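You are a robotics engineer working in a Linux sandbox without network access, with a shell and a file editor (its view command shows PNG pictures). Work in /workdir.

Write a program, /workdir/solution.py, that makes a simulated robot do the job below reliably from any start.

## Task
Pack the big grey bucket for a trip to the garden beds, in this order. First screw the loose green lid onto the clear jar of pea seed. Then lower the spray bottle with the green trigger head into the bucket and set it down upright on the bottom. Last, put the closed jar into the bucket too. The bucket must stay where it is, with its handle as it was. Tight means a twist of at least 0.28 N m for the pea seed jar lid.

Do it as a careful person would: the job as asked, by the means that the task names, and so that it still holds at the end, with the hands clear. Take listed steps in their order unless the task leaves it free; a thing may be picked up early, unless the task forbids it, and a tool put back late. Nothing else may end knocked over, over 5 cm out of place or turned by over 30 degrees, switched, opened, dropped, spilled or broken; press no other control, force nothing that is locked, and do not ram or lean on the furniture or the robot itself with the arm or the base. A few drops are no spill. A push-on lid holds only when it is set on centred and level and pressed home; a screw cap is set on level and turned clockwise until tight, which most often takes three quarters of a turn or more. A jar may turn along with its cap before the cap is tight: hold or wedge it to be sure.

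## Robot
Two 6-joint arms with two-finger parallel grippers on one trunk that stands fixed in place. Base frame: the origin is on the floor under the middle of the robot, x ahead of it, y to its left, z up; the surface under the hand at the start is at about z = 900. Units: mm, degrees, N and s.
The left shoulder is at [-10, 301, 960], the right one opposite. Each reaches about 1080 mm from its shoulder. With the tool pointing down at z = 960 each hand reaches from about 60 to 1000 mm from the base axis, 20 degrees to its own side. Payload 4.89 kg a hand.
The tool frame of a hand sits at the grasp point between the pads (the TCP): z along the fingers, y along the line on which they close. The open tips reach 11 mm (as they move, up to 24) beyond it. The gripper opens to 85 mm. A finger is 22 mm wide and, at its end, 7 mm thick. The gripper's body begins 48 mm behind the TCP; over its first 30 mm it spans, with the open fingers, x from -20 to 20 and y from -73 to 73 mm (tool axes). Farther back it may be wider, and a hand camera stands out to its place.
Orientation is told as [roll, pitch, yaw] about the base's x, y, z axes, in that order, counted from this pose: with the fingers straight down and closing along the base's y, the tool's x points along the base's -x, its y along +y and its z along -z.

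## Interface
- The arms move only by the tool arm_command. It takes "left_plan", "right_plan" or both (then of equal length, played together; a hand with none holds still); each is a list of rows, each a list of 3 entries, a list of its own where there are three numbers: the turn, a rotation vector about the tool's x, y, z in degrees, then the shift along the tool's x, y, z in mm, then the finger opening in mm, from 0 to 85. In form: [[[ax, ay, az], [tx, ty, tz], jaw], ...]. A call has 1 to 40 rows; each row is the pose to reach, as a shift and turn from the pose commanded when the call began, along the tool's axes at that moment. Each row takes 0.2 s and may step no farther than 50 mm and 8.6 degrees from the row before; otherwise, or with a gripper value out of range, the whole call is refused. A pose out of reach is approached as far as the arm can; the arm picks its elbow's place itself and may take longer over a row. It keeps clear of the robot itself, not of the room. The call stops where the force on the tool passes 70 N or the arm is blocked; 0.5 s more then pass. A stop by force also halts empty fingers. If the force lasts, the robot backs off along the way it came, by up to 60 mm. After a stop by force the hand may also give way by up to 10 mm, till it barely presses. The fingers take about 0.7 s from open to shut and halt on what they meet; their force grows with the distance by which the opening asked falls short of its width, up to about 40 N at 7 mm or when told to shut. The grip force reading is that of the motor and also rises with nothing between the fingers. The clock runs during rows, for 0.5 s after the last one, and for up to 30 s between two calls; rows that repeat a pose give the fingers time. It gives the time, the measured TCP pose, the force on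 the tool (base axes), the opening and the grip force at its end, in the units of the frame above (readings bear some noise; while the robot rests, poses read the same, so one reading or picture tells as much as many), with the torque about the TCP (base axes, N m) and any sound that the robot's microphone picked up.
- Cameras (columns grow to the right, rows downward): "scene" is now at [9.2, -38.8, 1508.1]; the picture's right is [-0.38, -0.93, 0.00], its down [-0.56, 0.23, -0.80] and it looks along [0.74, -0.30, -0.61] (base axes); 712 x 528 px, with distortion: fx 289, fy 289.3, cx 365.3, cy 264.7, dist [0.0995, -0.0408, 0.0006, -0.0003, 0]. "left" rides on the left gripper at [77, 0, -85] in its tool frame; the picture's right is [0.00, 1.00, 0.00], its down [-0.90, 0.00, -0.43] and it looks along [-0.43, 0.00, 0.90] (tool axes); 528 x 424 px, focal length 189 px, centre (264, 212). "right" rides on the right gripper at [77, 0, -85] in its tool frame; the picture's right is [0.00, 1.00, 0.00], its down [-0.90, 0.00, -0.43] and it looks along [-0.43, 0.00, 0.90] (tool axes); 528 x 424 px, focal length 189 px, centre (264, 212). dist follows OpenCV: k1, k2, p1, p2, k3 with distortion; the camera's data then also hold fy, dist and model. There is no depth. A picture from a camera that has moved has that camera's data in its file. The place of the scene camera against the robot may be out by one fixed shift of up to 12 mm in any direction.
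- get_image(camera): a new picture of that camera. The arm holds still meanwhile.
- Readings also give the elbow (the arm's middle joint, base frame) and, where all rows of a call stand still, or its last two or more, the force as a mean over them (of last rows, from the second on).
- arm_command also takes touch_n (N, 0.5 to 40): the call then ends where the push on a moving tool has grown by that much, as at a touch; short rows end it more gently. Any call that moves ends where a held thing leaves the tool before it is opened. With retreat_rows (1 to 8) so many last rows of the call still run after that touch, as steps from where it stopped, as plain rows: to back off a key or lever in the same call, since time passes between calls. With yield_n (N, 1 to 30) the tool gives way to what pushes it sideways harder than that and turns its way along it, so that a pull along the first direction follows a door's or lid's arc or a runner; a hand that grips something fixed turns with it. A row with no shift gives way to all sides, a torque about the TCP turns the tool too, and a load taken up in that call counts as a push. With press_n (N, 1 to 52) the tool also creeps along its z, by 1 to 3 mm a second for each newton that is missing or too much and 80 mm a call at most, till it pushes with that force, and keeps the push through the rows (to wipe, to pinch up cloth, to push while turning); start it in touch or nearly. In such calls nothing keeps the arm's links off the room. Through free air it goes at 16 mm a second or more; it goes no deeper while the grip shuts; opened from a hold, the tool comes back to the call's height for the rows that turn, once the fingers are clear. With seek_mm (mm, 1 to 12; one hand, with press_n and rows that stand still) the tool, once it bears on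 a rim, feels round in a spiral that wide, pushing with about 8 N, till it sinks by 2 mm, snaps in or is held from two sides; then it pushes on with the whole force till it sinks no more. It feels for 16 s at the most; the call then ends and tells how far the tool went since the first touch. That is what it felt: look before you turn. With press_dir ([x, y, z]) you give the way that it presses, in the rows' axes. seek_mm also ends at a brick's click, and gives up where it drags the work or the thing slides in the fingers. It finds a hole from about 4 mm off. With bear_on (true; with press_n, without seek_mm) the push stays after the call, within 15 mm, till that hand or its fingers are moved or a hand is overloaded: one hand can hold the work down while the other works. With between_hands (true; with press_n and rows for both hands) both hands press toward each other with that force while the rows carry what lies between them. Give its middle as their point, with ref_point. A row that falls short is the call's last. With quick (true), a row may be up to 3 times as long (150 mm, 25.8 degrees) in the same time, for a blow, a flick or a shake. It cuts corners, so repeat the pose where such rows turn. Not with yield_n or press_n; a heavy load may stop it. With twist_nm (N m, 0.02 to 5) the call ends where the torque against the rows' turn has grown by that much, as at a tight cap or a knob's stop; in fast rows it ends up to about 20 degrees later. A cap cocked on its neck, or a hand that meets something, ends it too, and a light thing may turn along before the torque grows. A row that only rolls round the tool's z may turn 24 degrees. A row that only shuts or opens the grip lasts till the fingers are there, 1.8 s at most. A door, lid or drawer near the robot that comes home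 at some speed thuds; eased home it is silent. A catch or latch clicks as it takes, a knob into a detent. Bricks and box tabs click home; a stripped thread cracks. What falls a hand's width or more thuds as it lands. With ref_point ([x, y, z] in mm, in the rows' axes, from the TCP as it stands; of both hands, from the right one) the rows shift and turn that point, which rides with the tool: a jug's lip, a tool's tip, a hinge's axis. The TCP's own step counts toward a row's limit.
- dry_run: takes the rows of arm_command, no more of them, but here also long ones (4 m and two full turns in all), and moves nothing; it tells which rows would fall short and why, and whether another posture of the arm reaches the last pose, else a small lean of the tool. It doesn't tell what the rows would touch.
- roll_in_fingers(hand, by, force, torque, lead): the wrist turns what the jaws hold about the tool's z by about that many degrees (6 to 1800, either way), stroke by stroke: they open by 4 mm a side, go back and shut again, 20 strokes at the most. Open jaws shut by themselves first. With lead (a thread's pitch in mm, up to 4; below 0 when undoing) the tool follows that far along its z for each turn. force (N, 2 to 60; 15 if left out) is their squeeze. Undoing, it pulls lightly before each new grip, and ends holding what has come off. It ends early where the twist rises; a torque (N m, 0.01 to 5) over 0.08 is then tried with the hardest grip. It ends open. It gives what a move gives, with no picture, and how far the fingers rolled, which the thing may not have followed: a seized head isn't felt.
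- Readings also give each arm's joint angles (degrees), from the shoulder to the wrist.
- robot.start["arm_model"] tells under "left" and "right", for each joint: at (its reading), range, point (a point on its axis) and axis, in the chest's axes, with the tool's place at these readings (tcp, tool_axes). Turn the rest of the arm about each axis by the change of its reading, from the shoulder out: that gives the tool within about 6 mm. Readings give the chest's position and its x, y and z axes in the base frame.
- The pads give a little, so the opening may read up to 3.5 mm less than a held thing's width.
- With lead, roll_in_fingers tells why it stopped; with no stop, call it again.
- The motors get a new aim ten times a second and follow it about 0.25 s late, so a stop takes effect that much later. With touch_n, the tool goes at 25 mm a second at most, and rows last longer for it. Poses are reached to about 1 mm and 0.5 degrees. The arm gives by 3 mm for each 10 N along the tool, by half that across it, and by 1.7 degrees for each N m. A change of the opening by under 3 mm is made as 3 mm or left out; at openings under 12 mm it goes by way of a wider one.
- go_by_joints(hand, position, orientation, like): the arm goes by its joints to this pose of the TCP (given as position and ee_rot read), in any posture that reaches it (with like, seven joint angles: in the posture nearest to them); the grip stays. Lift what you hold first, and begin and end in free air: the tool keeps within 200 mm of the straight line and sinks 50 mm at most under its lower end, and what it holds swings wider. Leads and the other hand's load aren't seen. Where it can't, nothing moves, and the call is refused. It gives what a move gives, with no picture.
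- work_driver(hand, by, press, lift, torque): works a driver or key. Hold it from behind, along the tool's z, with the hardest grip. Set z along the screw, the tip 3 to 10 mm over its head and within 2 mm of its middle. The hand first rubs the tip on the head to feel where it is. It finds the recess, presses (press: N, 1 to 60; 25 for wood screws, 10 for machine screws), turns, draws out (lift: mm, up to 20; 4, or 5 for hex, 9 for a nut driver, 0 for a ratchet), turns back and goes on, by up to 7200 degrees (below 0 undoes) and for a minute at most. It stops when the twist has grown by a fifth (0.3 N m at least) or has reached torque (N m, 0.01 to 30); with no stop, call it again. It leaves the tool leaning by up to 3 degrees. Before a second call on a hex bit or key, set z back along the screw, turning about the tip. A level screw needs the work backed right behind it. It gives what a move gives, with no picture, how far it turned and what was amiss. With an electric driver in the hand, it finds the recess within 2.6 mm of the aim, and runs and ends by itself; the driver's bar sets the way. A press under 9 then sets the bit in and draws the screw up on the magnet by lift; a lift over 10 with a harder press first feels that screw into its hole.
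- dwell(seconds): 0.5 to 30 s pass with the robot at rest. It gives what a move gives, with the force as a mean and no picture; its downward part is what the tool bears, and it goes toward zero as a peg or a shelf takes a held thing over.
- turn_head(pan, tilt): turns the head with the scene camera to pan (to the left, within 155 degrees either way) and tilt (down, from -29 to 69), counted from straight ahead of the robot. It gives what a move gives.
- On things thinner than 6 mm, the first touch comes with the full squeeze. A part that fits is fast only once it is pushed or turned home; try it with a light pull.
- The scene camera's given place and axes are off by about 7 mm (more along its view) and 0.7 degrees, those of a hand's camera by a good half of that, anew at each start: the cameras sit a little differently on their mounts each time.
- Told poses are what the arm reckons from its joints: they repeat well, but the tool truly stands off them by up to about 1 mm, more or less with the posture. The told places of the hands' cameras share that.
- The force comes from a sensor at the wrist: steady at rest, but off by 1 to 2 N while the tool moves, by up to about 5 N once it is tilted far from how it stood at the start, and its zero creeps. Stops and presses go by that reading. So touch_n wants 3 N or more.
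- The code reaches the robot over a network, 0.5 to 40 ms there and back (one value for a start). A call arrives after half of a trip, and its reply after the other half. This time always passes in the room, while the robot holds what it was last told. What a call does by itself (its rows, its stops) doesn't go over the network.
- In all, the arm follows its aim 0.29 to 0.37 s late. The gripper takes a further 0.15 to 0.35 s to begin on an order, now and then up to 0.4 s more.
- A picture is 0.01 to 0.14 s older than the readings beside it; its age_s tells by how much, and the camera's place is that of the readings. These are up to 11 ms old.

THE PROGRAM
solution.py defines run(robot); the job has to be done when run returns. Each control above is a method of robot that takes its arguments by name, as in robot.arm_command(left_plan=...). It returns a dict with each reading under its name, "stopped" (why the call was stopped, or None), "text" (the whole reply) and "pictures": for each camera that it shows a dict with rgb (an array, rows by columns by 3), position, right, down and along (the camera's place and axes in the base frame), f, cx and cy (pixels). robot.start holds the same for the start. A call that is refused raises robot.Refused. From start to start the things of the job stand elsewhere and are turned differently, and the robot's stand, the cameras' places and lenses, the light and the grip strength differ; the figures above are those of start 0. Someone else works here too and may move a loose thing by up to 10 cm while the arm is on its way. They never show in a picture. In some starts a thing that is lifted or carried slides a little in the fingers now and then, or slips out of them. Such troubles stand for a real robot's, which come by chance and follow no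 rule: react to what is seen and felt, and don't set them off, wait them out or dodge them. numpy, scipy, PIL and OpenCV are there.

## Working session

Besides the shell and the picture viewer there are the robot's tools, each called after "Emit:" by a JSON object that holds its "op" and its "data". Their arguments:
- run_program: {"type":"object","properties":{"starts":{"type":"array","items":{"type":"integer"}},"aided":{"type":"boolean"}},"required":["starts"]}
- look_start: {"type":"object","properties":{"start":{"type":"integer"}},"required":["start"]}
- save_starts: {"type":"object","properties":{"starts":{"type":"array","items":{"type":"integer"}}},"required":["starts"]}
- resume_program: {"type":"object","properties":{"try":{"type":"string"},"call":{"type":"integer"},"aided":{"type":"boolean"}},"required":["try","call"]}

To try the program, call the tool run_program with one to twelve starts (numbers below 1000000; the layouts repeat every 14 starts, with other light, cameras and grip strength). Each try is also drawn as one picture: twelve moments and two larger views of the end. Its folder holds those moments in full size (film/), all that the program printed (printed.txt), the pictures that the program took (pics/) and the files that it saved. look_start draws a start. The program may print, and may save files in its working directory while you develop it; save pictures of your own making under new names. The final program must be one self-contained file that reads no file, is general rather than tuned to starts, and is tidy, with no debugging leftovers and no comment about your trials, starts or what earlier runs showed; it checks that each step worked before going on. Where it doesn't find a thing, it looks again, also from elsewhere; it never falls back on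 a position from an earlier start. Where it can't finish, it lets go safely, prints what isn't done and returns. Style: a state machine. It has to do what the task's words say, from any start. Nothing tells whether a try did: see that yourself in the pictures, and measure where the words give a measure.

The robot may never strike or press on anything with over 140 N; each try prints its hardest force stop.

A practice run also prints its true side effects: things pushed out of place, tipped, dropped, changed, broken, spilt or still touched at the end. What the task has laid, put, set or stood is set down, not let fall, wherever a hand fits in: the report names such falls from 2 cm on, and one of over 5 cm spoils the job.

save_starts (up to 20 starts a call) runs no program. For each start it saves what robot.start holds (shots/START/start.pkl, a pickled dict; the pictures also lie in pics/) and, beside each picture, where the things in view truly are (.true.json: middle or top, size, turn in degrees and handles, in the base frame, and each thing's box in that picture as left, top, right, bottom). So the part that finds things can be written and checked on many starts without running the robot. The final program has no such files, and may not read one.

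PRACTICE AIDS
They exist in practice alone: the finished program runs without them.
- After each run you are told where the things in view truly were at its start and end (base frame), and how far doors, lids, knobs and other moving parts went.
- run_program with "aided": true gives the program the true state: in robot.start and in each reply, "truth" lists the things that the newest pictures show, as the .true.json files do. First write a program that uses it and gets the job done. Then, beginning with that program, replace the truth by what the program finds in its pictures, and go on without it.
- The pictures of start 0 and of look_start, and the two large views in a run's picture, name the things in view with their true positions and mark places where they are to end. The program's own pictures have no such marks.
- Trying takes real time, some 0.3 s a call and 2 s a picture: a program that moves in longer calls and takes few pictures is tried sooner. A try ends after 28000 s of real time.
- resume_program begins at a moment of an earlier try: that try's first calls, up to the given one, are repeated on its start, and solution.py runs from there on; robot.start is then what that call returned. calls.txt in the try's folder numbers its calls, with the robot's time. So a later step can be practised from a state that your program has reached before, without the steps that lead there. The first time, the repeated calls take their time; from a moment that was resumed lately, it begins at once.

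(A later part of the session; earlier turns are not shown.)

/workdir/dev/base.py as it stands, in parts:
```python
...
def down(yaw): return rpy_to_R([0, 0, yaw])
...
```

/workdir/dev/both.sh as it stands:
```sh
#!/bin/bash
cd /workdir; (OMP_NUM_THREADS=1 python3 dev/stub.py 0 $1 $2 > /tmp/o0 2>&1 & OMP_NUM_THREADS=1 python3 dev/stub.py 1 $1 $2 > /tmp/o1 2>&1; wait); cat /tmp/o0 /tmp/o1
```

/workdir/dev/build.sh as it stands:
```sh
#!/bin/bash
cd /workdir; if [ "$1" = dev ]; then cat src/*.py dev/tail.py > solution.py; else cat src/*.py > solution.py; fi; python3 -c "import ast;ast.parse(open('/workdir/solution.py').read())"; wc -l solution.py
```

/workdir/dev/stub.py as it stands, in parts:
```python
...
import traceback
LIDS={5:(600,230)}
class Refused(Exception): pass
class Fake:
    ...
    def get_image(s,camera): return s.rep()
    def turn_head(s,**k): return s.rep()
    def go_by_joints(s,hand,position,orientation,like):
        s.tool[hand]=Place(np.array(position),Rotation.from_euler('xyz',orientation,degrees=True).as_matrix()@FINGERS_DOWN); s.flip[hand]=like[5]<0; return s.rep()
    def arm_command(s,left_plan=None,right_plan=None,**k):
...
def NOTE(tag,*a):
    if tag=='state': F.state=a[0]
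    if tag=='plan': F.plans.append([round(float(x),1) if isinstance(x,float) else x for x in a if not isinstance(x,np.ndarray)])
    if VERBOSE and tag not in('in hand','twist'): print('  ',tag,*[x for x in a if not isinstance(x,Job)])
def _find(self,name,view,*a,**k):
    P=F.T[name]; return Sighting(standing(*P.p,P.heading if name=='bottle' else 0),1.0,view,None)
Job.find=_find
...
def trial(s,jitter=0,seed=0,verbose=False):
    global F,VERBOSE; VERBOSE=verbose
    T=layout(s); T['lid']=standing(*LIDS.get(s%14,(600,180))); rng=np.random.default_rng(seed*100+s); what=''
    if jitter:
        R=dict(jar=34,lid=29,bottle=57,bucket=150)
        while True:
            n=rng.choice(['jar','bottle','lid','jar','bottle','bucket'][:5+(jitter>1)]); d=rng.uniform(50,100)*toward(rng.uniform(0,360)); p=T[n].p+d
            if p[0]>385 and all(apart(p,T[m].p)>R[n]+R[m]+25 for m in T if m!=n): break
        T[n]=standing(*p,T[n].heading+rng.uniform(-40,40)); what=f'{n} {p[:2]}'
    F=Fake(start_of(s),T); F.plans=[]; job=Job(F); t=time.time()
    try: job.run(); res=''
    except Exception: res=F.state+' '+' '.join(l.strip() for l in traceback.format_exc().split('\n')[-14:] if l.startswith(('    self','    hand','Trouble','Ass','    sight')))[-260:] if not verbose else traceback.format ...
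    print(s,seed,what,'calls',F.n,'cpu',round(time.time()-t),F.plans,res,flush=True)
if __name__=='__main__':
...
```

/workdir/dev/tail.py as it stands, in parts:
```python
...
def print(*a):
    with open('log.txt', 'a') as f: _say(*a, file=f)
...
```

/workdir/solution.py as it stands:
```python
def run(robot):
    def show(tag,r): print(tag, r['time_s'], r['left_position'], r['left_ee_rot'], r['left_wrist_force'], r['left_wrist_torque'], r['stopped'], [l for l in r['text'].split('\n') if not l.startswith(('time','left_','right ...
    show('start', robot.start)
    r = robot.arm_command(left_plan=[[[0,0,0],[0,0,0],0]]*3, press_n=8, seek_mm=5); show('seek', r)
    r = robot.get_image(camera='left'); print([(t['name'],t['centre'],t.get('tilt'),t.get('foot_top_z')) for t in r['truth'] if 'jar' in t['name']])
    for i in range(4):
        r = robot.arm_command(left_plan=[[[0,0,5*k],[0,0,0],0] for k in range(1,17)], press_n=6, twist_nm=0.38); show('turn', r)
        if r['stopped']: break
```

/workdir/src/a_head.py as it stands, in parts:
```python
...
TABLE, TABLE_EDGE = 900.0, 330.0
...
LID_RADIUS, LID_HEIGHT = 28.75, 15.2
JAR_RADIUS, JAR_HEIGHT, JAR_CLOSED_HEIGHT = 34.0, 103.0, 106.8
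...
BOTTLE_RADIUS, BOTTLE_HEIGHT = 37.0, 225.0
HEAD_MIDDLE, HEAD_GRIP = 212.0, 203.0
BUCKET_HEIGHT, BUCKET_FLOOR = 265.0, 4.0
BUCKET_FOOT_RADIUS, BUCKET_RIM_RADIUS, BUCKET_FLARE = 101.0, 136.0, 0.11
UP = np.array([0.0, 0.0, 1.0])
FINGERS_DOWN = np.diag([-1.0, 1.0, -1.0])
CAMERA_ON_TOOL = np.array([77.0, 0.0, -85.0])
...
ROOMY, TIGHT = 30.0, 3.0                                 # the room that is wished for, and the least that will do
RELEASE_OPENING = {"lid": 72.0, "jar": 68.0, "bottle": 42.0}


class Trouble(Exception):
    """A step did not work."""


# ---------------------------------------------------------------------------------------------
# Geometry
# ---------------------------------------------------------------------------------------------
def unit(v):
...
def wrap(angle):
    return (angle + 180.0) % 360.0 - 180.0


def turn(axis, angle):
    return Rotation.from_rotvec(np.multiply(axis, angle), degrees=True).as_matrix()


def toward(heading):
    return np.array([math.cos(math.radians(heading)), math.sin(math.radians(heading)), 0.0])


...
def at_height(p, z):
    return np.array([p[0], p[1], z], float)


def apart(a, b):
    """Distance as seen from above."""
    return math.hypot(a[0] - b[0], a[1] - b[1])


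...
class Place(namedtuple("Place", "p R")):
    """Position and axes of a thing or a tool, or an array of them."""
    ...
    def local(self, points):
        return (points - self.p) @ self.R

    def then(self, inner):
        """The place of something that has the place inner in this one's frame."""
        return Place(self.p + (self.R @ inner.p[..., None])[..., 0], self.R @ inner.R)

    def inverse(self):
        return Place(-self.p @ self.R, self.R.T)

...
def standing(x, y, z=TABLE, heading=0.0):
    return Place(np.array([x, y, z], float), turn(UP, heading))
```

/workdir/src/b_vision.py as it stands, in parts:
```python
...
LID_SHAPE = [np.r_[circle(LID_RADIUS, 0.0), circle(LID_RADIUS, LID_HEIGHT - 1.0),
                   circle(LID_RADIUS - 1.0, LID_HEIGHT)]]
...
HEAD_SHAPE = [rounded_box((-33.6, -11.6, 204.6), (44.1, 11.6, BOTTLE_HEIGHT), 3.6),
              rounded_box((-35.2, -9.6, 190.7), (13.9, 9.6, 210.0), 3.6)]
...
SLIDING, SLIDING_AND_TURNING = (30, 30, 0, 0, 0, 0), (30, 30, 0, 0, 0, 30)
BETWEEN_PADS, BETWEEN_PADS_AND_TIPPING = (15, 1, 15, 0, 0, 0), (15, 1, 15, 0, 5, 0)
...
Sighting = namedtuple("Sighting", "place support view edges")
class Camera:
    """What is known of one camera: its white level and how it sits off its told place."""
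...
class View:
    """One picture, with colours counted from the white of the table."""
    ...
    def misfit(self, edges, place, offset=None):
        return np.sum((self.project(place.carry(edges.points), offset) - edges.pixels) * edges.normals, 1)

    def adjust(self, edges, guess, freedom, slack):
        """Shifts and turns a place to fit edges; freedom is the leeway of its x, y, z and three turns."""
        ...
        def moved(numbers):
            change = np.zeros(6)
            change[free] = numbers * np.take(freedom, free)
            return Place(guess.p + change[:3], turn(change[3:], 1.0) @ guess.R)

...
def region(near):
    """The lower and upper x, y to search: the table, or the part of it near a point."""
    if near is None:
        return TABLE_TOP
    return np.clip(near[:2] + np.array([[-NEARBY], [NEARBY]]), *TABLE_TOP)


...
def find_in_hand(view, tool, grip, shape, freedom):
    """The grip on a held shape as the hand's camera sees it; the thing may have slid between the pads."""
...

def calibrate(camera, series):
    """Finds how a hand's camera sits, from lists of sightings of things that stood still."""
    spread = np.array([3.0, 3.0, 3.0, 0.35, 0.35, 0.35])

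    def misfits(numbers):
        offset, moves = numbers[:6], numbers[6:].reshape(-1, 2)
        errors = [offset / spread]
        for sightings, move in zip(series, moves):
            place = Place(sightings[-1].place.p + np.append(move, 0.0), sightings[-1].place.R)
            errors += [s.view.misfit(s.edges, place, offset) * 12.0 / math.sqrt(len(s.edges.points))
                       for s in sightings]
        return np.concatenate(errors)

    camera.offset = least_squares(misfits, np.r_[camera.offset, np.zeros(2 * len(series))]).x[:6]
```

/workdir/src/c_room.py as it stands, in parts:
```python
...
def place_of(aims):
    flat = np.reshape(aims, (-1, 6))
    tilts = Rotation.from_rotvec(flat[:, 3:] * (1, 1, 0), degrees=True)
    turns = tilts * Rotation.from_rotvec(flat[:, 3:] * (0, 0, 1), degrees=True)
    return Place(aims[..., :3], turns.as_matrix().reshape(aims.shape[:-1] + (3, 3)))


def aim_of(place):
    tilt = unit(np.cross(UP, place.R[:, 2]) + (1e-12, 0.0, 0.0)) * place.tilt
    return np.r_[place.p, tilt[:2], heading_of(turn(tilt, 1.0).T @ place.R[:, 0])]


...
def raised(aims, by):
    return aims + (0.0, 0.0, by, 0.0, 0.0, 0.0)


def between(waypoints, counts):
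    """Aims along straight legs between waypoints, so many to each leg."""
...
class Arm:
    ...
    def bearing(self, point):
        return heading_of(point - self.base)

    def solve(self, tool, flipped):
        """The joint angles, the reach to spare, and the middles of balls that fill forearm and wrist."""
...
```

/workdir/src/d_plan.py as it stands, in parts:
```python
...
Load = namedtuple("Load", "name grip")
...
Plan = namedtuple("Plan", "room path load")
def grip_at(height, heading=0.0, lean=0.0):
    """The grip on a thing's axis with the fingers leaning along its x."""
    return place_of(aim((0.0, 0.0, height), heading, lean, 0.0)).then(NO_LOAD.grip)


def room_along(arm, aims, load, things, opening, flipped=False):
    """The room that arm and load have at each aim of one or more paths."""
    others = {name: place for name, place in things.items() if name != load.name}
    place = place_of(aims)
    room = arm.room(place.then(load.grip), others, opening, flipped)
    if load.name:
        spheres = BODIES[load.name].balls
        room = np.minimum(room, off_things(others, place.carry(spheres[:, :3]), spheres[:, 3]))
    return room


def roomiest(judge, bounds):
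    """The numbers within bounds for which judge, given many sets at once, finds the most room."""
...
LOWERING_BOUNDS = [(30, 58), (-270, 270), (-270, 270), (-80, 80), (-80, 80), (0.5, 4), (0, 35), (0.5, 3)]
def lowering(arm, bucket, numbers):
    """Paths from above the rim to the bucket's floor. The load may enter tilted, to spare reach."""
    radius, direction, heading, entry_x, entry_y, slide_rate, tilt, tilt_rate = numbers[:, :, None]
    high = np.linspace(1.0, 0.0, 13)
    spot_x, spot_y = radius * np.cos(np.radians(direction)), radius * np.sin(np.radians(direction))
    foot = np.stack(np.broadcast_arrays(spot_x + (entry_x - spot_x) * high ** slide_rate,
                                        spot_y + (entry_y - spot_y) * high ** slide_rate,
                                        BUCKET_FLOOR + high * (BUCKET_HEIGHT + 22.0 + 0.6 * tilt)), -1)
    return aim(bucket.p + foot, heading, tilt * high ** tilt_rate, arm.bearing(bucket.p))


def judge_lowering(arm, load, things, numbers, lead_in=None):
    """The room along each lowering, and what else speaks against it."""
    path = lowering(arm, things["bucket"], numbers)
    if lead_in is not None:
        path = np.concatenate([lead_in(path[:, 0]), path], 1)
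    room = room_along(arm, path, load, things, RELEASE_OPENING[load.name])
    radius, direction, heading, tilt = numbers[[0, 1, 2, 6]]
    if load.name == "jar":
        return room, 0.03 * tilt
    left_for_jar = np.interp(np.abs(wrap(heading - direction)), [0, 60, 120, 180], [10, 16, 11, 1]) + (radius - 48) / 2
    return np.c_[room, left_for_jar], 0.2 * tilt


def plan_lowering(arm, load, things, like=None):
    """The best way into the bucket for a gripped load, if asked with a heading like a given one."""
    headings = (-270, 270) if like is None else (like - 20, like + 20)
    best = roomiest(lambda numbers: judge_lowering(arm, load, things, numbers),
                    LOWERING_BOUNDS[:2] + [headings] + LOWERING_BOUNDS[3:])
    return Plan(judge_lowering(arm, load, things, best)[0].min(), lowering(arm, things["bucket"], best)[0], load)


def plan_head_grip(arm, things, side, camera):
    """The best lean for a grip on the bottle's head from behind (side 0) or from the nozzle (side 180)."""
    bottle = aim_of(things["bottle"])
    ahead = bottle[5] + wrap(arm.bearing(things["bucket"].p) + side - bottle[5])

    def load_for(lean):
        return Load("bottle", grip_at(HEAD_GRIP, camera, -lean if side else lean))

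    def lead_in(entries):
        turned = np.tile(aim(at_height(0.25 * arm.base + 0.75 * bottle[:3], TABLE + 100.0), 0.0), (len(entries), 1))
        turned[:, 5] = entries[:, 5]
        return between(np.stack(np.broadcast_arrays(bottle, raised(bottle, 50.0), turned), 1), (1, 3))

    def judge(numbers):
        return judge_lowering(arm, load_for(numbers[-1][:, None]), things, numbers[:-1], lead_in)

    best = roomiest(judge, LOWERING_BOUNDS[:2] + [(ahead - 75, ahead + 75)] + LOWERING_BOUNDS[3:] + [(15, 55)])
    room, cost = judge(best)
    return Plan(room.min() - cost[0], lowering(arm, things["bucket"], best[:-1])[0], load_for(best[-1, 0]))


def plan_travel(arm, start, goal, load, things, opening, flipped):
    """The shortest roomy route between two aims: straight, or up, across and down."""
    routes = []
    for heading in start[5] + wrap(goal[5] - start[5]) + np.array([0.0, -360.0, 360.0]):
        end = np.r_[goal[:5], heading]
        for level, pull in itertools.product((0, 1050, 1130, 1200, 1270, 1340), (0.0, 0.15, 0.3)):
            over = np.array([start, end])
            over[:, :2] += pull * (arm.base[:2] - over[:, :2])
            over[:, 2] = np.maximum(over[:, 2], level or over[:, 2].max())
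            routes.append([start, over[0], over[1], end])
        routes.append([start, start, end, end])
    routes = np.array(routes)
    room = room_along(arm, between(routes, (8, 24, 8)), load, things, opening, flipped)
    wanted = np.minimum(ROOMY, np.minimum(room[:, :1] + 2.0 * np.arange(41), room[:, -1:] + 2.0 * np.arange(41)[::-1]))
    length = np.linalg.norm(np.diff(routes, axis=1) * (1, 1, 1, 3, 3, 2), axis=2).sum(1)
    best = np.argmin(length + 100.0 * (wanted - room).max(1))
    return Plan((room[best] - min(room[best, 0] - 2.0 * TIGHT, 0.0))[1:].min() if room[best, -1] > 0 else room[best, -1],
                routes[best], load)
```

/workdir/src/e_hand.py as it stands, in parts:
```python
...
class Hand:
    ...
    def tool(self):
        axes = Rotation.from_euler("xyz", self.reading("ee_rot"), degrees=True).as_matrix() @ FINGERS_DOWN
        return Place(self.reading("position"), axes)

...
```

View /workdir/runs/013_start10/pics/000_scene.png

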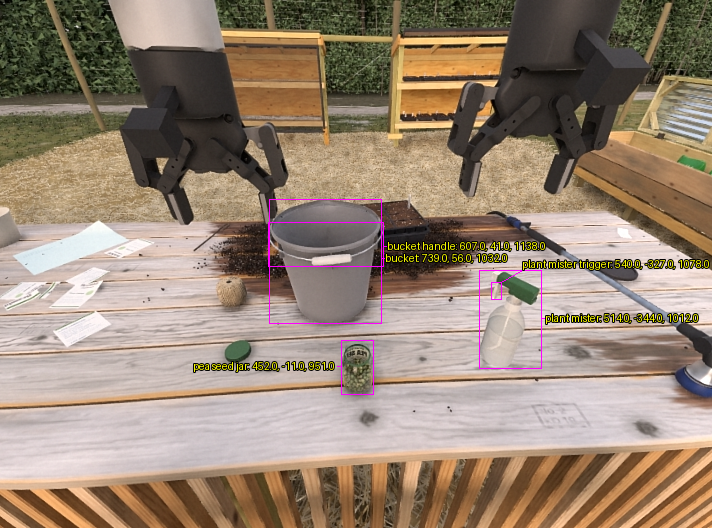

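```bash
cd /workdir && python3 - <<'E'
import re
p='src/a_head.py'; s=open(p).read()
s=s.replace('''class Trouble(Exception):
    """A step did not work."""
''','''class Trouble(Exception):
    """A step did not work."""


class Moved(Trouble):
    """A thing was seen at a new place, so the step has to begin again."""
''')
s=s.replace('''RELEASE_OPENING =''','''STAND_OFF = 60.0                                         # how far short of a grip the hand has a last look
RELEASE_OPENING =''')
open(p,'w').write(s)

p='src/d_plan.py'; s=open(p).read()
s=s.replace('''def room_along(''','''def short_of(tool, by):
    """The aim of an empty hand so far back from a place of the tool."""
    return aim_of(Place(tool.p - by * tool.R[:, 2], tool.R @ FINGERS_DOWN))


def room_along(''')
s=s.replace('''    """Paths from above the rim to the bucket's floor. The load may enter tilted, to spare reach."""''',
'''    """Paths from above the rim to the bucket's floor. They end straight down, but may begin tilted to spare reach."""''')
s=s.replace('''    high = np.linspace(1.0, 0.0, 13)
''','''    high = np.linspace(1.0, 0.0, 13)
    free = np.maximum(1.2 * high - 0.2, 0.0)
''')
s=s.replace('high ** slide_rate','free ** slide_rate').replace('high ** tilt_rate','free ** tilt_rate')
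a=s.index('def plan_head_grip'); 
s=s[:a]+'''def plan_head_grip(arm, things, side, camera):
    """The best lean for a grip on the bottle's head from behind (side 0) or from the nozzle (side 180)."""
    bottle = aim_of(things["bottle"])
    ahead = bottle[5] + wrap(arm.bearing(things["bucket"].p) + side - bottle[5])

    def load_for(lean):
        return Load("bottle", grip_at(HEAD_GRIP, camera, -lean if side else lean))

    def judge(numbers):
        load = load_for(numbers[-1][:, None])
        fingers = things["bottle"].then(load.grip).R[:, 0, :, 2]
        turned = aim(at_height(0.25 * arm.base + 0.75 * bottle[:3], TABLE + 100.0), numbers[2])
        lead_in = np.broadcast_arrays(aim(bottle[:3] - STAND_OFF * fingers, bottle[5]), bottle, raised(bottle, 50.0), turned)
        return judge_lowering(arm, load, things, numbers[:-1], between(np.stack(lead_in, 1), (1, 1, 3)))

    leans = (10, 36) if side else (10, 50)
    best = roomiest(judge, LOWERING_BOUNDS[:2] + [(ahead - 75, ahead + 75)] + LOWERING_BOUNDS[3:] + [leans])
    room, cost = judge(best)
    return Plan(room.min() - cost[0], lowering(arm, things["bucket"], best[:-1])[0], load_for(best[-1, 0]))


def plan_travel(arm, start, goal, load, things, opening, flipped):
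    """The shortest roomy route between two aims: straight, or up, across and down."""
    routes = []
    for heading in start[5] + wrap(goal[5] - start[5]) + np.array([0.0, -360.0, 360.0]):
        end = np.r_[goal[:5], heading]
        routes.append([start, start, end, end])
        for level, pull in itertools.product((0, 1050, 1130, 1200, 1270, 1340), (0.0, 0.15, 0.3, -0.3)):
            over = np.array([start, end])
            over[:, :2] += pull * (arm.base[:2] - over[:, :2])
            over[:, 2] = np.maximum(over[:, 2], level or over[:, 2].max())
            routes.append([start, over[0], over[1], end])
    routes = np.array(routes)
    room = room_along(arm, between(routes, (8, 24, 8)), load, things, opening, flipped)
    ramp = 2.0 * np.arange(room.shape[1])
    wanted = np.minimum(ROOMY, np.minimum(room[0, 0] + ramp, room[0, -1].clip(0.0) + ramp[::-1]))
    length = np.linalg.norm(np.diff(routes, axis=1) * (1, 1, 1, 3, 3, 2), axis=2).sum(1)
    best = np.argmin(length + 100.0 * (wanted - room).max(1))
    cramped_start = max(2.0 * TIGHT - room[0, 0], 0.0)
    return Plan(room[best].min() + cramped_start, routes[best], load)
'''
s=s.replace('''        path = np.concatenate([lead_in(path[:, 0]), path], 1)''','''        path = np.concatenate([lead_in, path], 1)''')
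s=s.replace("room[0, -1].clip(0.0) + ramp[::-1]","room[:, -1].max() + ramp[::-1]")
open(p,'w').write(s)

p='dev/stub.py'; s=open(p).read()
s=s.replace("LIDS={5:(600,230)}","LIDS=dict(enumerate([(600,180),(600,180),(650,230),(600,180),(600,230),(600,230),(600,280),(650,280),(600,180),(550,230),(550,280),(550,230),(600,180),(550,280)]))")
open(p,'w').write(s)
E
time dev/both.sh 0 1
```

```text
0 0  calls 124 cpu 8 [[10.9], ['right', 9.5]] 
2 0  calls 120 cpu 8 [[13.6], ['right', 14.0]] 
4 0  calls 130 cpu 8 [[13.1], ['right', 15.4]] 
6 0  calls 119 cpu 8 [[13.3], ['right', 14.9]] 
8 0  calls 128 cpu 8 [[13.8], ['right', 14.2]] 
10 0  calls 121 cpu 8 [[13.7], ['right', 14.3]] 
12 0  calls 138 cpu 8 [[13.8], ['right', 14.5]] 
1 0  calls 131 cpu 8 [[12.0], ['left', 14.6]] 
3 0  calls 140 cpu 8 [[13.8], ['right', 14.3]] 
5 0  calls 133 cpu 7 [[14.0], ['right', 14.6]] 
7 0  calls 130 cpu 9 [[12.1], ['right', 14.7]] 
9 0  calls 133 cpu 8 [[13.7], ['right', 14.8]] 
11 0  calls 127 cpu 8 [[13.9], ['right', 14.4]] 
13 0  calls 119 cpu 8 [[13.9], ['right', 14.0]] 
real	0m56.315s
user	1m33.943s
sys	0m16.995s
```

```bash
cd /workdir && cat > src/e_hand.py <<'E'


# ---------------------------------------------------------------------------------------------
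# Moving
# ---------------------------------------------------------------------------------------------
PARKED = {"left": aim((400.0, 420.0, 1330.0), 0.0), "right": aim((400.0, -450.0, 1330.0), 0.0)}
WRIST_TURNED = aim((540.0, -330.0, 1350.0), 205.0, 89.0, 25.0)


def vantage(target, heading, lean, distance):
    """The aim of an empty hand whose camera sees a target from a distance, clear of the fingers."""
    sight = turn(UP, heading) @ turn((0, 1, 0), -lean - 15.0) @ -UP
    axes = place_of(aim(target, heading, lean)).R @ FINGERS_DOWN
    return aim(target - distance * sight - axes @ CAMERA_ON_TOOL, heading, lean)


class Hand:
    """One arm with its gripper and camera. Both hands share the readings and the places of the things."""

    def __init__(self, robot, side, readings, things):
        self.robot, self.side, self.readings, self.things = robot, side, readings, things
        self.arm, self.camera = Arm(robot.start, side), Camera(robot.start["pictures"][side])
        self.load, self.flipped, self.opening = NO_LOAD, False, 85.0
        self.trail = []                                  # the way by which the tool went into close quarters

    def reading(self, name):
        return np.asarray(self.readings[f"{self.side}_{name}"], float)

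    @property
    def tool(self):
        axes = Rotation.from_euler("xyz", self.reading("ee_rot"), degrees=True).as_matrix() @ FINGERS_DOWN
        return Place(self.reading("position"), axes)

    @property
    def aim(self):
        return aim_of(self.tool.then(self.load.grip.inverse()))

    @property
    def gap(self):
        return float(self.reading("finger_gap"))

    def room(self, aims, load=None, flipped=None):
        return room_along(self.arm, np.asarray(aims), load or self.load, self.things, max(self.gap, self.opening),
                          self.flipped if flipped is None else flipped)

    def look(self):
        reply = self.robot.get_image(camera=self.side)
        self.readings.update(reply)
        return View(reply["pictures"][self.side], self.camera)

    def command(self, turns, shifts, **options):
        """Plays rows and tells why they were stopped, if they were."""
        rows = [[list(map(float, w)), list(map(float, d)), self.opening] for w, d in zip(turns, shifts)]
        self.readings.update(self.robot.arm_command(**{f"{self.side}_plan": rows}, **options))
        return self.readings["stopped"]

    def keep_still(self, **options):
        return self.command(np.zeros((3, 3)), np.zeros((3, 3)), **options)

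    def set_fingers(self, opening):
        self.opening = float(opening)
        self.keep_still()

    def visit(self, tools, **options):
        """Takes the tool through closely spaced places, and tells why it was stopped, if it was."""
        for first in range(0, len(tools), 28):
            rows = tools[first:first + 28] + (tools[-1:] if first + 28 > len(tools) else [])
            relative = self.tool.inverse().then(Place(*map(np.array, zip(*rows))))
            self.trail.append(self.tool)
            stopped = self.command(Rotation.from_matrix(relative.R).as_rotvec(degrees=True), relative.p, **options)
            self.trail += rows[:np.argmin([np.linalg.norm(row.p - self.tool.p) for row in rows])]
            if stopped:
                return stopped
            if np.linalg.norm(self.tool.p - rows[-1].p) > 8.0:
                raise Trouble(f"the {self.side} arm fell short of its path")
        return None

    def follow(self, waypoints, step=30.0, **options):
        """Goes through aims by steps of so many mm, and tells why it was stopped, if it was."""
        here, waypoints = self.aim, np.array(waypoints, float)
        waypoints[:, 5] -= 360.0 * round((waypoints[0, 5] - here[5]) / 360.0)
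        waypoints = np.r_[[here], waypoints]
        legs = np.diff(waypoints, axis=0)
        turns = np.linalg.norm(legs[:, 3:5], axis=1) + np.abs(legs[:, 5])
        shifts = np.linalg.norm(legs[:, :3], axis=1) + np.radians(turns) * np.linalg.norm(self.load.grip.p)
        counts = np.ceil(np.maximum(shifts / step, turns / 5.0) + 1e-6).astype(int)
        tools = place_of(between(waypoints, counts)[1:]).then(self.load.grip)
        return self.visit(list(map(Place, *tools)), **options)

    def move(self, *waypoints, **options):
        stopped = self.follow(waypoints, **options)
        if stopped:
            raise Trouble(f"the {self.side} arm was stopped: {stopped}")

    def withdraw(self):
        """Goes back along the trail."""
        way, self.trail = self.trail[::-1], []
        kept = [self.tool]
        for place, after in zip(way, way[1:] + [None]):
            leap = kept[-1].inverse().then(after) if after else None
            if not leap or np.linalg.norm(leap.p) > 12.0 or Rotation.from_matrix(leap.R).magnitude() > 0.08:
                kept.append(place)
        stopped = self.visit(kept[1:])
        self.trail = []
        if stopped:
            raise Trouble(f"the {self.side} arm was stopped on its way back: {stopped}")

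    def legs_to(self, *goals):
        """The legs of a route round the things to the first of the goals that has room, else to the roomiest."""
        plans = []
        for goal in goals:
            if self.room([goal])[0] > TIGHT:
                plans.append(plan_travel(self.arm, self.aim, goal, self.load, self.things,
                                         max(self.gap, self.opening), self.flipped))
                if plans[-1].room > ROOMY / 2:
                    break
        plan = max(plans, key=lambda p: p.room, default=None)
        if plan is None or plan.room < TIGHT:
            raise Trouble(f"the {self.side} arm has no clear way to go")
        return [leg for leg in zip(plan.path, plan.path[1:]) if np.abs(leg[1] - leg[0]).max() > 0.01]

    def go(self, leg):
        self.trail = []
        self.move(*leg, step=25.0 if self.load.name else 40.0)
        self.trail = []

    def travel(self, *goals):
        for leg in self.legs_to(*goals):
            self.go(leg)

    def change_posture(self, goal, flipped):
        """Turns the wrist over, high above the table."""
        tool = place_of(goal).then(NO_LOAD.grip)
        angles = Rotation.from_matrix(tool.R @ FINGERS_DOWN).as_euler("xyz", degrees=True)
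        self.readings.update(self.robot.go_by_joints(
            hand=self.side, position=tool.p.tolist(), orientation=angles.tolist(),
            like=self.arm.solve(tool, flipped)[0].tolist()))
        self.flipped = bool(self.reading("joint angles")[5] < 0.0)
        if self.flipped != flipped:
            raise Trouble(f"the {self.side} wrist did not turn over")

    def park(self):
        if self.flipped:
            self.travel(WRIST_TURNED)
            self.change_posture(PARKED[self.side], False)
        elif np.abs(self.aim - PARKED[self.side]).max() > 5.0:
            self.travel(PARKED[self.side])
E
cat > src/f_job.py <<'E'


# ---------------------------------------------------------------------------------------------
# The job
# ---------------------------------------------------------------------------------------------
GRIP_WIDTH = {"lid": 57.0, "jar": 57.0, "bottle": 24.0}
APPROACH_OPENING = {"lid": 78.0, "jar": 78.0, "bottle": 60.0}
HELD_SHAPE = {"lid": LID_SHAPE, "bottle": HEAD_SHAPE,
              "jar": [part + (JAR_CLOSED_HEIGHT - LID_HEIGHT) * UP for part in LID_SHAPE]}
LID_SEATED = TABLE + 94.5                                # the height of the lid's lower edge as the thread begins
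TIGHT_TWIST = 0.38                                       # N m, with a margin over the 0.28 that is asked
MOST_SETBACKS = 10


class Job:
    """The state machine. Each state is a method that returns the next."""

    def __init__(self, robot):
        self.robot, self.readings, self.things = robot, dict(robot.start), {}
        self.left, self.right = (Hand(robot, side, self.readings, self.things) for side in ("left", "right"))
        self.scene = Camera(robot.start["pictures"]["scene"])
        self.closed, self.calibrated, self.free_torque = False, set(), 0.0

    # ----- finding the things -----
    def find(self, name, view):
        """Looks for a thing near its last place, or all over the table if it has none."""
        finder = {"bucket": find_bucket, "bottle": find_bottle, "lid": find_lid,
                  "jar": find_closed_jar if self.closed else find_open_jar}[name]
        known = self.things.get(name)
        sighting = finder(view, region(known and known.p), TABLE + (BUCKET_FLOOR if self.packed(name) else 0.0))
        if sighting and known and name != "bottle":
            return sighting._replace(place=Place(sighting.place.p, known.R))
        return sighting

    def packed(self, name):
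        return (name != "bucket" and {name, "bucket"} <= self.things.keys()
                and apart(self.things[name].p, self.things["bucket"].p) < BUCKET_FOOT_RADIUS)

    def overviews(self):
        """Pictures of the table, first from the head and then from the raised hands."""
        for pan, tilt in ((-10, 38), (-30, 42), (15, 45)):
            self.robot.turn_head(pan=pan, tilt=tilt)
            yield View(self.robot.get_image(camera="scene")["pictures"]["scene"], self.scene)
        for hand, ys in ((self.left, (330, 100)), (self.right, (-450, -200, 0))):
            for y in ys:
                hand.travel(*(aim((x, y, 1330.0), 0.0, 15.0) for x in (680, 620, 560, 500)))
                view = hand.look()
                if y == ys[-1]:
                    hand.park()
                yield view

    def vantages(self, hand, name, turned, farther):
        place = self.things[name]
        height, leans, distance = {"lid": (8, (0, 15), 200), "jar": (95, (0, 15), 200),
                                   "bottle": (HEAD_MIDDLE, (20, 35), 190),
                                   "bucket": (BUCKET_HEIGHT, (30, 45), 310)}[name]
        if self.packed(name):
            height, leans, distance = BUCKET_HEIGHT, (5, 20, 35), 150
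        return [vantage(place.p + height * UP, hand.arm.bearing(place.p) + turned + aside, lean, distance + more)
                for more in (farther, farther + 70) for aside in (0, 25, -25) for lean in leans]

    def locate(self, hand, name, turned=0.0, farther=0.0):
        """Measures a thing from close by with a hand's camera, following it if it was moved."""
        for aside in (0.0, 30.0, -30.0, 0.0):
            expected = self.things[name]
            hand.travel(*self.vantages(hand, name, turned + aside, farther))
            sighting = self.find(name, hand.look())
            if sighting:
                self.things[name] = sighting.place
                if apart(sighting.place.p, expected.p) < 60.0:
                    return sighting
        del self.things[name]
        raise Trouble(f"the {name} is not to be seen")

    def confirm(self, name, view):
        """Has a last look at a thing that a hand is about to touch, and gives its place."""
        sighting, expected = self.find(name, view), self.things[name]
        if not sighting:
            raise Trouble(f"the {name} is not in front of the hand")
        self.things[name] = sighting.place
        if apart(sighting.place.p, expected.p) > 12.0 or abs(wrap(sighting.place.heading - expected.heading)) > 10.0:
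            raise Moved(f"the {name} is not where it was")
        return sighting.place

    def calibrate_camera(self, hand):
        """Sees the standing jar from several sides and distances to learn how the hand's camera sits."""
        sightings = []
        for turned, farther in ((0, 60), (100, -40), (0, -40), (-100, 20)) * 2:
            latest = self.locate(hand, "jar", turned, farther)
            sightings = [s for s in sightings if apart(s.place.p, latest.place.p) < 15.0] + [latest]
            if len(sightings) == 4:
                calibrate(hand.camera, sightings)
                self.things["jar"] = latest.view.adjust(latest.edges, latest.place, SLIDING, 4.0)
                self.calibrated.add(hand)
                return
        raise Trouble("the jar does not keep its place")

    # ----- handling -----
    def take(self, hand, load):
        """Grips a standing thing and lifts it clear of the table."""
        name = load.name
        hand.travel(short_of(self.things[name].then(load.grip), STAND_OFF))
        hand.set_fingers(APPROACH_OPENING[name])
        tool = self.confirm(name, hand.look()).then(load.grip)
        hand.move(short_of(tool, 0.7 * STAND_OFF), short_of(tool, 0.0), step=5.0, touch_n=8.0)
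        hand.set_fingers(0.0)
        NOTE("grip", hand.gap, hand.reading("wrist_force"), hand.reading("wrist_torque"))
        if abs(hand.gap - GRIP_WIDTH[name]) > 4.0:
            raise Trouble(f"the fingers missed the {name}")
        hand.load, hand.trail = load, []
        hand.move(raised(hand.aim, 25.0), step=8.0)
        hand.trail = []
        self.check_load(hand)

    @staticmethod
    def holds(hand):
        return hand.load.name is not None and abs(hand.gap - GRIP_WIDTH[hand.load.name]) < 6.0

    def check_load(self, hand, view=None):
        """Makes sure that a hand still has its load, notes how it sits in the fingers, and tells how far it slid."""
        name, grip = hand.load
        view = view or hand.look()
        if not self.holds(hand):
            raise Trouble(f"the {name} slipped out of the fingers")
        sighting = find_in_hand(view, hand.tool, grip, HELD_SHAPE[name],
                                BETWEEN_PADS_AND_TIPPING if name == "lid" else BETWEEN_PADS)
        NOTE("in hand", name, hand, sighting)
        if sighting.support < 0.45:
            return 0.0
        hand.load = Load(name, sighting.place)
        return np.linalg.norm(sighting.place.p - grip.p)

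    def set_down(self, hand, path):
        """Lowers the load along a path until the surface at its end bears it, lets go and withdraws."""
        name, floor = hand.load.name, path[-1]
        self.check_load(hand)
        hand.move(*(step for step in path if step[2] > floor[2] + 35.0), raised(floor, 30.0), step=5.0, touch_n=10.0)
        self.check_load(hand)
        hanging = hand.reading("wrist_force")[2]
        touched = hand.follow([floor, raised(floor, -15.0)], step=2.0, touch_n=4.0)
        NOTE("touch", touched, hand.aim, hanging, hand.reading("wrist_force"))
        if not touched:
            raise Trouble(f"the {name} did not come to stand")
        self.things[name] = standing(*hand.aim[:2], floor[2], hand.aim[5])
        hand.set_fingers(RELEASE_OPENING[name])
        hand.load = NO_LOAD
        hand.withdraw()

    def stow(self, hand, plan):
        """Carries the load over the rim, planning anew if it slides, and stands it in the bucket."""
        legs = hand.legs_to(plan.path[0])
        while legs:
            hand.go(legs.pop(0))
            if self.check_load(hand) > 5.0:
                plan = plan_lowering(hand.arm, hand.load, self.things, plan.path[0][5])
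                NOTE("replan", plan.room, plan.path[0])
                if plan.room < TIGHT:
                    raise Trouble(f"the {hand.load.name} has slid too far in the fingers")
                legs = hand.legs_to(plan.path[0])
        self.set_down(hand, plan.path)

    def free(self, hand):
        """Puts back what a hand holds and takes the hand out of the way."""
        if self.holds(hand):
            hand.withdraw()
            home = aim_of(self.things[hand.load.name])
            hand.travel(raised(home, STAND_OFF))
            self.set_down(hand, [raised(home, STAND_OFF), home])
        elif hand.opening < 85.0:
            hand.set_fingers(RELEASE_OPENING.get(hand.load.name, 85.0))
        hand.load = NO_LOAD
        hand.withdraw()
        if hand.aim[2] < TABLE + BUCKET_HEIGHT:
            hand.travel(*(raised(hand.aim, by) for by in (200.0, 150.0, 100.0, 50.0, 0.0)))
        hand.set_fingers(85.0)
        hand.park()

    def twist(self):
        """The clockwise torque of the left hand about the lid's axis, in N m."""
        hand = self.left
        lever = (hand.tool.p - hand.aim[:3]) / 1000.0
        return (hand.reading("wrist_torque") + np.cross(lever, hand.reading("wrist_force")))[2] - self.free_torque

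    def stroke(self):
        """The headings between which the left hand can turn the lid clockwise without meeting anything."""
        hand = self.left
        above = aim(at_height(self.things["jar"].p, LID_SEATED), hand.aim[5])
        wrist = hand.arm.solve(place_of(above).then(hand.load.grip), False)[0][6]
        headings = above[5] - wrist + np.arange(165.0, -166.0, -5.0)
        tools = place_of(aim(above[:3], headings[:, None])).then(hand.load.grip)
        others = {name: self.things[name] for name in ("bucket", "bottle")}
        clear = hand.arm.room(tools, others, hand.gap)[:, 0] > 12.0
        runs = [list(run) for free, run in itertools.groupby(range(len(clear)), clear.__getitem__) if free]
        longest = max(runs, key=len, default=[])
        if len(longest) < 6:
            raise Trouble("there is no room to turn the lid")
        return headings[longest[0]], headings[longest[-1]]

    # ----- states -----
    def survey(self):
        self.left.park()
        self.right.park()
        missing = [name for name in ("bucket", "bottle", "jar", "lid")[:3 if self.closed else 4]
                   if name not in self.things]
        for view in self.overviews() if missing else ():
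            for name in list(missing):
                sighting = self.find(name, view)
                if sighting:
                    self.things[name] = sighting.place
                    missing.remove(name)
            if not missing:
                break
        if missing:
            raise Trouble("not found: " + ", ".join(missing))
        return self.measure

    def measure(self):
        hand = self.right
        if hand not in self.calibrated:
            self.calibrate_camera(hand)
        self.locate(hand, "bucket")
        self.locate(hand, "bottle")
        if not self.closed:
            hand.park()
            if self.left not in self.calibrated:
                self.calibrate_camera(self.left)
            return self.take_lid
        return self.pack_bottle if not self.packed("bottle") else self.pack_jar if not self.packed("jar") else self.inspect

    def take_lid(self):
        hand = self.left
        lid = self.locate(hand, "lid").place
        path = np.array([raised(aim_of(lid), by) for by in (10.0, 40.0, STAND_OFF)])
        loads = [Load("lid", grip_at(LID_GRIP, heading - lid.heading)) for heading in (0, -20, 20, -40, 40, -60, 60, -80, 80)]
        self.take(hand, max(loads, key=lambda load: min(hand.room(path, load).min(), 20.0)))
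        hand.travel(*(raised(hand.aim, by) for by in (80.0, 40.0, 0.0)))
        return self.hold_jar

    def hold_jar(self):
        hand = self.right
        others = {name: self.things[name] for name in ("bucket", "bottle")}

        def approach(heading):
            return np.array([aim(at_height(self.things["jar"].p - back * toward(heading), TABLE + up),
                                 heading + 180.0, 89.0, heading) for back, up in ((100, 150), (70, 59), (0, 59))])

        def room(heading):
            path = raised(between(approach(heading), (3, 3)), 10.0)
            return min(room_along(hand.arm, path, NO_LOAD, others, 85.0, True).min(), 35.0)

        heading = max((30, 40, 20, 50, 10, 60, 0, 70, 80), key=room)
        NOTE("hold", heading, room(heading))
        if room(heading) < TIGHT:
            raise Trouble("there is no room to hold the jar")
        if not hand.flipped:
            hand.change_posture(WRIST_TURNED, True)
        hand.travel(approach(heading)[0])
        self.confirm("jar", hand.look())
        hand.move(approach(heading)[1], step=20.0)
        hand.move(approach(heading)[2], step=5.0, touch_n=6.0)
        hand.set_fingers(0.0)
        if abs(hand.gap - 2.0 * JAR_RADIUS) > 4.0:
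            raise Trouble("the fingers missed the jar")
        return self.seat_lid

    def seat_lid(self):
        hand = self.left
        self.check_load(hand)
        heading = self.stroke()[0]
        hand.travel(aim(at_height(self.things["jar"].p, LID_SEATED + 55.0), heading))
        view = hand.look()
        self.check_load(hand, view)
        seat = aim(at_height(self.confirm("jar", view).p, LID_SEATED), heading)
        hand.move(raised(seat, 22.0), step=10.0)
        self.check_load(hand)
        hand.move(raised(seat, 18.0), step=10.0)
        self.free_torque += self.twist()
        touched = hand.follow([raised(seat, -10.0)], step=2.0, touch_n=4.0)
        NOTE("seat", touched, hand.aim, hand.reading("wrist_force"))
        if touched and hand.aim[2] > LID_SEATED + 4.0:
            hand.keep_still(press_n=8.0, press_dir=(-UP @ hand.tool.R).tolist(), seek_mm=5.0)
            NOTE("seek", hand.aim, hand.reading("wrist_force"))
        self.check_load(hand)
        if not touched or hand.aim[2] > LID_SEATED + 4.0:
            raise Trouble("the lid did not go over the jar's neck")
        return self.screw_lid

    def screw_lid(self):
        hand = self.left
        first, last = self.stroke()
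        height, turned, used = hand.tool.p[2], 0.0, 0.0
        for _ in range(30):
            twist = -self.twist()
            NOTE("twist", turned, twist, hand.aim[2], hand.tool.p[2] - height, self.right.reading("wrist_torque")[2])
            if twist > TIGHT_TWIST or turned > 900.0 or not self.holds(hand):
                break
            if used > first - last - 10.0:
                hand.set_fingers(RELEASE_OPENING["lid"])
                hand.move(hand.aim, hand.aim + (0, 0, 0, 0, 0, used))
                hand.set_fingers(0.0)
                used = 0.0
            before, tool = hand.aim, hand.tool
            axis, count = -UP @ tool.R, int(min(first - last - used, 90.0) // 5.0)
            hand.command(np.outer(5.0 * np.arange(1, count + 1), axis), np.zeros((count, 3)),
                         ref_point=tool.local(before[:3]).tolist(), press_dir=axis.tolist(), press_n=6.0,
                         twist_nm=float(np.clip(TIGHT_TWIST + 0.04 - twist, 0.1, TIGHT_TWIST)))
            step = wrap(before[5] - hand.aim[5])
            turned, used = turned + step, used + step
        if twist < TIGHT_TWIST or turned < 120.0:
            hand.move(hand.aim, hand.aim + (0, 0, 0, 0, 0, used))
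            hand.trail = []
            hand.move(raised(hand.aim, 30.0), step=3.0, touch_n=15.0)
            hand.trail = []
            raise Trouble("the lid's thread did not take")
        self.closed = True
        del self.things["lid"]
        hand.set_fingers(RELEASE_OPENING["lid"])
        hand.load = NO_LOAD
        hand.move(raised(hand.aim, STAND_OFF), step=15.0)
        hand.trail = []
        return self.leave_jar

    def leave_jar(self):
        self.free(self.left)
        self.free(self.right)
        return self.measure

    def pack_bottle(self):
        hand = self.right
        bottle = self.things["bottle"]
        across = wrap(2.0 * (bottle.heading + 90.0 - hand.arm.bearing(bottle.p))) / 2.0
        self.locate(hand, "bottle", np.clip(across, -55.0, 55.0))
        plan = max((plan_head_grip(hand.arm, self.things, side, camera) for side in (0, 180) for camera in (0, 180)),
                   key=lambda p: p.room)
        NOTE("plan", plan.room, plan.path[0], short_of(plan.load.grip, 0.0))
        self.take(hand, plan.load)
        self.stow(hand, plan)
        hand.set_fingers(85.0)
        self.locate(hand, "bottle")
        if not self.packed("bottle"):
            raise Trouble("the bottle does not stand in the bucket")
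        return self.pack_jar

    def pack_jar(self):
        load = Load("jar", grip_at(JAR_GRIP))
        plans = {hand: plan_lowering(hand.arm, load, self.things) for hand in (self.right, self.left)}
        hand = self.right if plans[self.right].room > plans[self.left].room - 2.0 else self.left
        NOTE("plan", hand.side, plans[hand].room, plans[hand].path[0])
        if plans[hand].room < TIGHT:
            raise Trouble("there is no room for the jar beside the bottle")
        (self.left if hand is self.right else self.right).park()
        jar = self.locate(hand, "jar").place

        def room(heading):
            return min(hand.room([raised(aim(jar.p, heading), by) for by in (0, 30, 60, 90)], load).min(), ROOMY)

        heading = max(hand.arm.bearing(jar.p) + np.array([0, 30, -30, 60, -60, 90, -90]), key=room)
        self.things["jar"] = standing(*jar.p, heading)
        self.take(hand, load)
        self.stow(hand, plans[hand])
        hand.set_fingers(85.0)
        self.locate(hand, "jar")
        return self.inspect

    def inspect(self):
        self.left.park()
        self.locate(self.right, "bottle")
        if not (self.packed("bottle") and self.packed("jar")):
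            raise Trouble("bottle and jar do not both stand in the bucket")
        self.right.park()
        print("Done: the lid is tight, and the bottle and the jar stand in the bucket.")
        return None

    def recover(self):
        self.free(self.left)
        self.free(self.right)
        for name in [name for name in self.things if name != "bucket" and not self.packed(name)]:
            del self.things[name]
        return self.survey

    def give_up(self):
        for hand in (self.left, self.right):
            try:
                self.free(hand)
            except (Trouble, self.robot.Refused) as trouble:
                print(f"give_up: {trouble}")
        steps = {"screwing the lid on": self.closed, "packing the bottle": self.packed("bottle"),
                 "packing the jar": self.packed("jar"), "the last check": False}
        print("Not done: " + ", ".join(step for step, done in steps.items() if not done))
        return None

    def run(self):
        state, setbacks = self.survey, 0
        while state:
            NOTE("state", state.__name__, self)
            try:
                state = state()
            except (Trouble, self.robot.Refused) as trouble:
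                print(f"{state.__name__}: {trouble}")
                setbacks += 1
                if setbacks > MOST_SETBACKS:
                    state = self.give_up
                elif not isinstance(trouble, Moved):
                    state = self.recover


def run(robot):
    Job(robot).run()
E
python3 - <<'E'
p='/workdir/src/a_head.py'; s=open(p).read()
s=s.replace("HEAD_MIDDLE, HEAD_GRIP = 212.0, 203.0\n","HEAD_MIDDLE = 212.0                                      # of the bottle's trigger head\nLID_GRIP, JAR_GRIP, HEAD_GRIP = 23.5, 104.0, 204.0       # where the TCP is when each is held\n")
open(p,'w').write(s)
p='/workdir/src/b_vision.py'; s=open(p).read()
a=s.index('def calibrate(')
s=s[:a]+'''def calibrate(camera, sightings):
    """Finds how a hand's camera sits, from sightings of one thing that stood still."""
    spread = np.array([3.0, 3.0, 3.0, 0.35, 0.35, 0.35])

    def misfits(numbers):
        offset, place = numbers[:6], standing(*numbers[6:], sightings[-1].place.p[2])
        return np.concatenate([offset / spread] + [
            s.view.misfit(s.edges, place, offset) * 12.0 / math.sqrt(len(s.edges.points)) for s in sightings])

    camera.offset = least_squares(misfits, np.r_[camera.offset, sightings[-1].place.p[:2]]).x[:6]
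'''
open(p,'w').write(s)
p='/workdir/dev/stub.py'; s=open(p).read()
s=s.replace("P=F.T[name]; return Sighting(standing(*P.p,P.heading if name=='bottle' else 0),1.0,view,None)","P=F.T[name]; return Sighting(standing(*P.p,P.heading if name=='bottle' else self.things[name].heading if name in self.things else 0),1.0,view,None)")
s=s.replace("    try: job.run(); res=''","    global print\n    F.said=[]; _p=print; print=lambda *a,**k: (F.said.append(' '.join(map(str,a))), verbose and _p(*a))\n    try: job.run(); res=' | '.join(F.said[:4])[:300] if not verbose and len(F.said)>1 else ''")
s=s.replace("    print(s,seed,what","    print=_p\n    print(s,seed,what")
open(p,'w').write(s)
E
time dev/both.sh 0 1
```

```text
0 0  calls 140 cpu 8 [[11.3], ['right', 10.1]] 
2 0  calls 138 cpu 8 [[13.8], ['right', 14.4]] 
4 0  calls 144 cpu 8 [[12.9], ['right', 14.5]] 
6 0  calls 144 cpu 9 [[13.4], ['right', 14.2]] 
8 0  calls 143 cpu 8 [[13.7], ['right', 13.8]] 
10 0  calls 141 cpu 9 [[13.6], ['right', 14.5]] 
12 0  calls 149 cpu 8 [[13.9], ['right', 12.5]] 
1 0  calls 155 cpu 9 [[11.9], ['left', 14.8]] 
3 0  calls 155 cpu 9 [[13.8], ['right', 14.2]] 
5 0  calls 152 cpu 8 [[13.8], ['right', 14.7]] 
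7 0  calls 152 cpu 9 [[12.0], ['right', 13.9]] 
9 0  calls 150 cpu 8 [[13.8], ['right', 14.6]] 
11 0  calls 145 cpu 9 [[13.8], ['right', 14.5]] 
13 0  calls 136 cpu 8 [[13.8], ['right', 14.2]] 
real	1m0.289s
user	1m40.122s
sys	0m17.391s
```

```bash
cd /workdir && dev/build.sh dev
```

```text
1353 solution.py
```

Emit:
{"op": "run_program", "data": {"starts": [1,2,4], "aided": true}}

```text
start 1: the program ran to its end; ended at 684 s after 399 calls; force stops 0; side effects: none; picture: runs/014_start1/film.png
truly, at the start (base frame, mm): pea seed jar middle [413.0, -43.0, 951.0], turned -114.0 degrees; plant mister middle [567.0, -329.0, 1012.0], turned 77.0 degrees; bucket middle [834.0, 75.0, 1032.0], turned -1.0 degrees; plant mister trigger middle [560.0, -360.0, 1078.0], turned to -0.0 degrees (shut 0.0, open 20.0)
truly, at the end (base frame, mm): plant mister middle [880.0, 35.0, 1016.0], turned -180.0 degrees; bucket middle [834.0, 75.0, 1032.0], turned -1.0 degrees
truly, parts that move: plant mister trigger turns from 0 (shut) to 20 (open) degrees: -0 at the start, -0 to -0 on the way, -0 at the end; bucket handle turns from 93 (shut) to -93 (open) degrees: 93 at the start, 93 to 93 on the way, 93 at the end

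start 2: the program ran to its end; ended at 314 s after 141 calls; force stops 0; side effects: none; picture: runs/014_start2/film.png
truly, at the start (base frame, mm): pea seed jar middle [637.0, 13.0, 951.0], turned -99.0 degrees; plant mister middle [617.0, -273.0, 1012.0], turned 100.0 degrees; bucket middle [850.0, -191.0, 1032.0], turned -90.0 degrees; plant mister trigger middle [622.0, -304.0, 1078.0], turned to -0.0 degrees (shut 0.0, open 20.0)
truly, at the end (base frame, mm): pea seed jar middle [814.0, -157.0, 955.0], turned 17.0 degrees; plant mister middle [872.0, -236.0, 1016.0], turned 166.0 degrees; bucket middle [850.0, -191.0, 1032.0], turned -90.0 degrees
truly, parts that move: plant mister trigger turns from 0 (shut) to 20 (open) degrees: -0 at the start, -0 to -0 on the way, -0 at the end; bucket handle turns from 93 (shut) to -93 (open) degrees: 93 at the start, 93 to 93 on the way, 93 at the end

start 4: the program ran to its end; ended at 327 s after 144 calls; force stops 0; side effects: none; picture: runs/014_start4/film.png
truly, at the start (base frame, mm): pea seed jar middle [400.0, -33.0, 951.0], turned -38.0 degrees; plant mister middle [760.0, -568.0, 1012.0], turned -74.0 degrees; bucket middle [779.0, -114.0, 1032.0], turned 166.0 degrees
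truly, at the end (base frame, mm): pea seed jar middle [739.0, -150.0, 955.0], turned 116.0 degrees; plant mister middle [800.0, -73.0, 1016.0], turned -165.0 degrees; bucket middle [779.0, -114.0, 1032.0], turned 166.0 degrees
truly, parts that move: plant mister trigger turns from 0 (shut) to 20 (open) degrees: -0 at the start, -0 to -0 on the way, -0 at the end; bucket handle turns from 93 (shut) to -93 (open) degrees: 93 at the start, 93 to 93 on the way, 93 at the end; wand valve turns from 0 (shut) to 90 (open) degrees: -0 at the start, -0 to -0 on the way, -0 at the end
```

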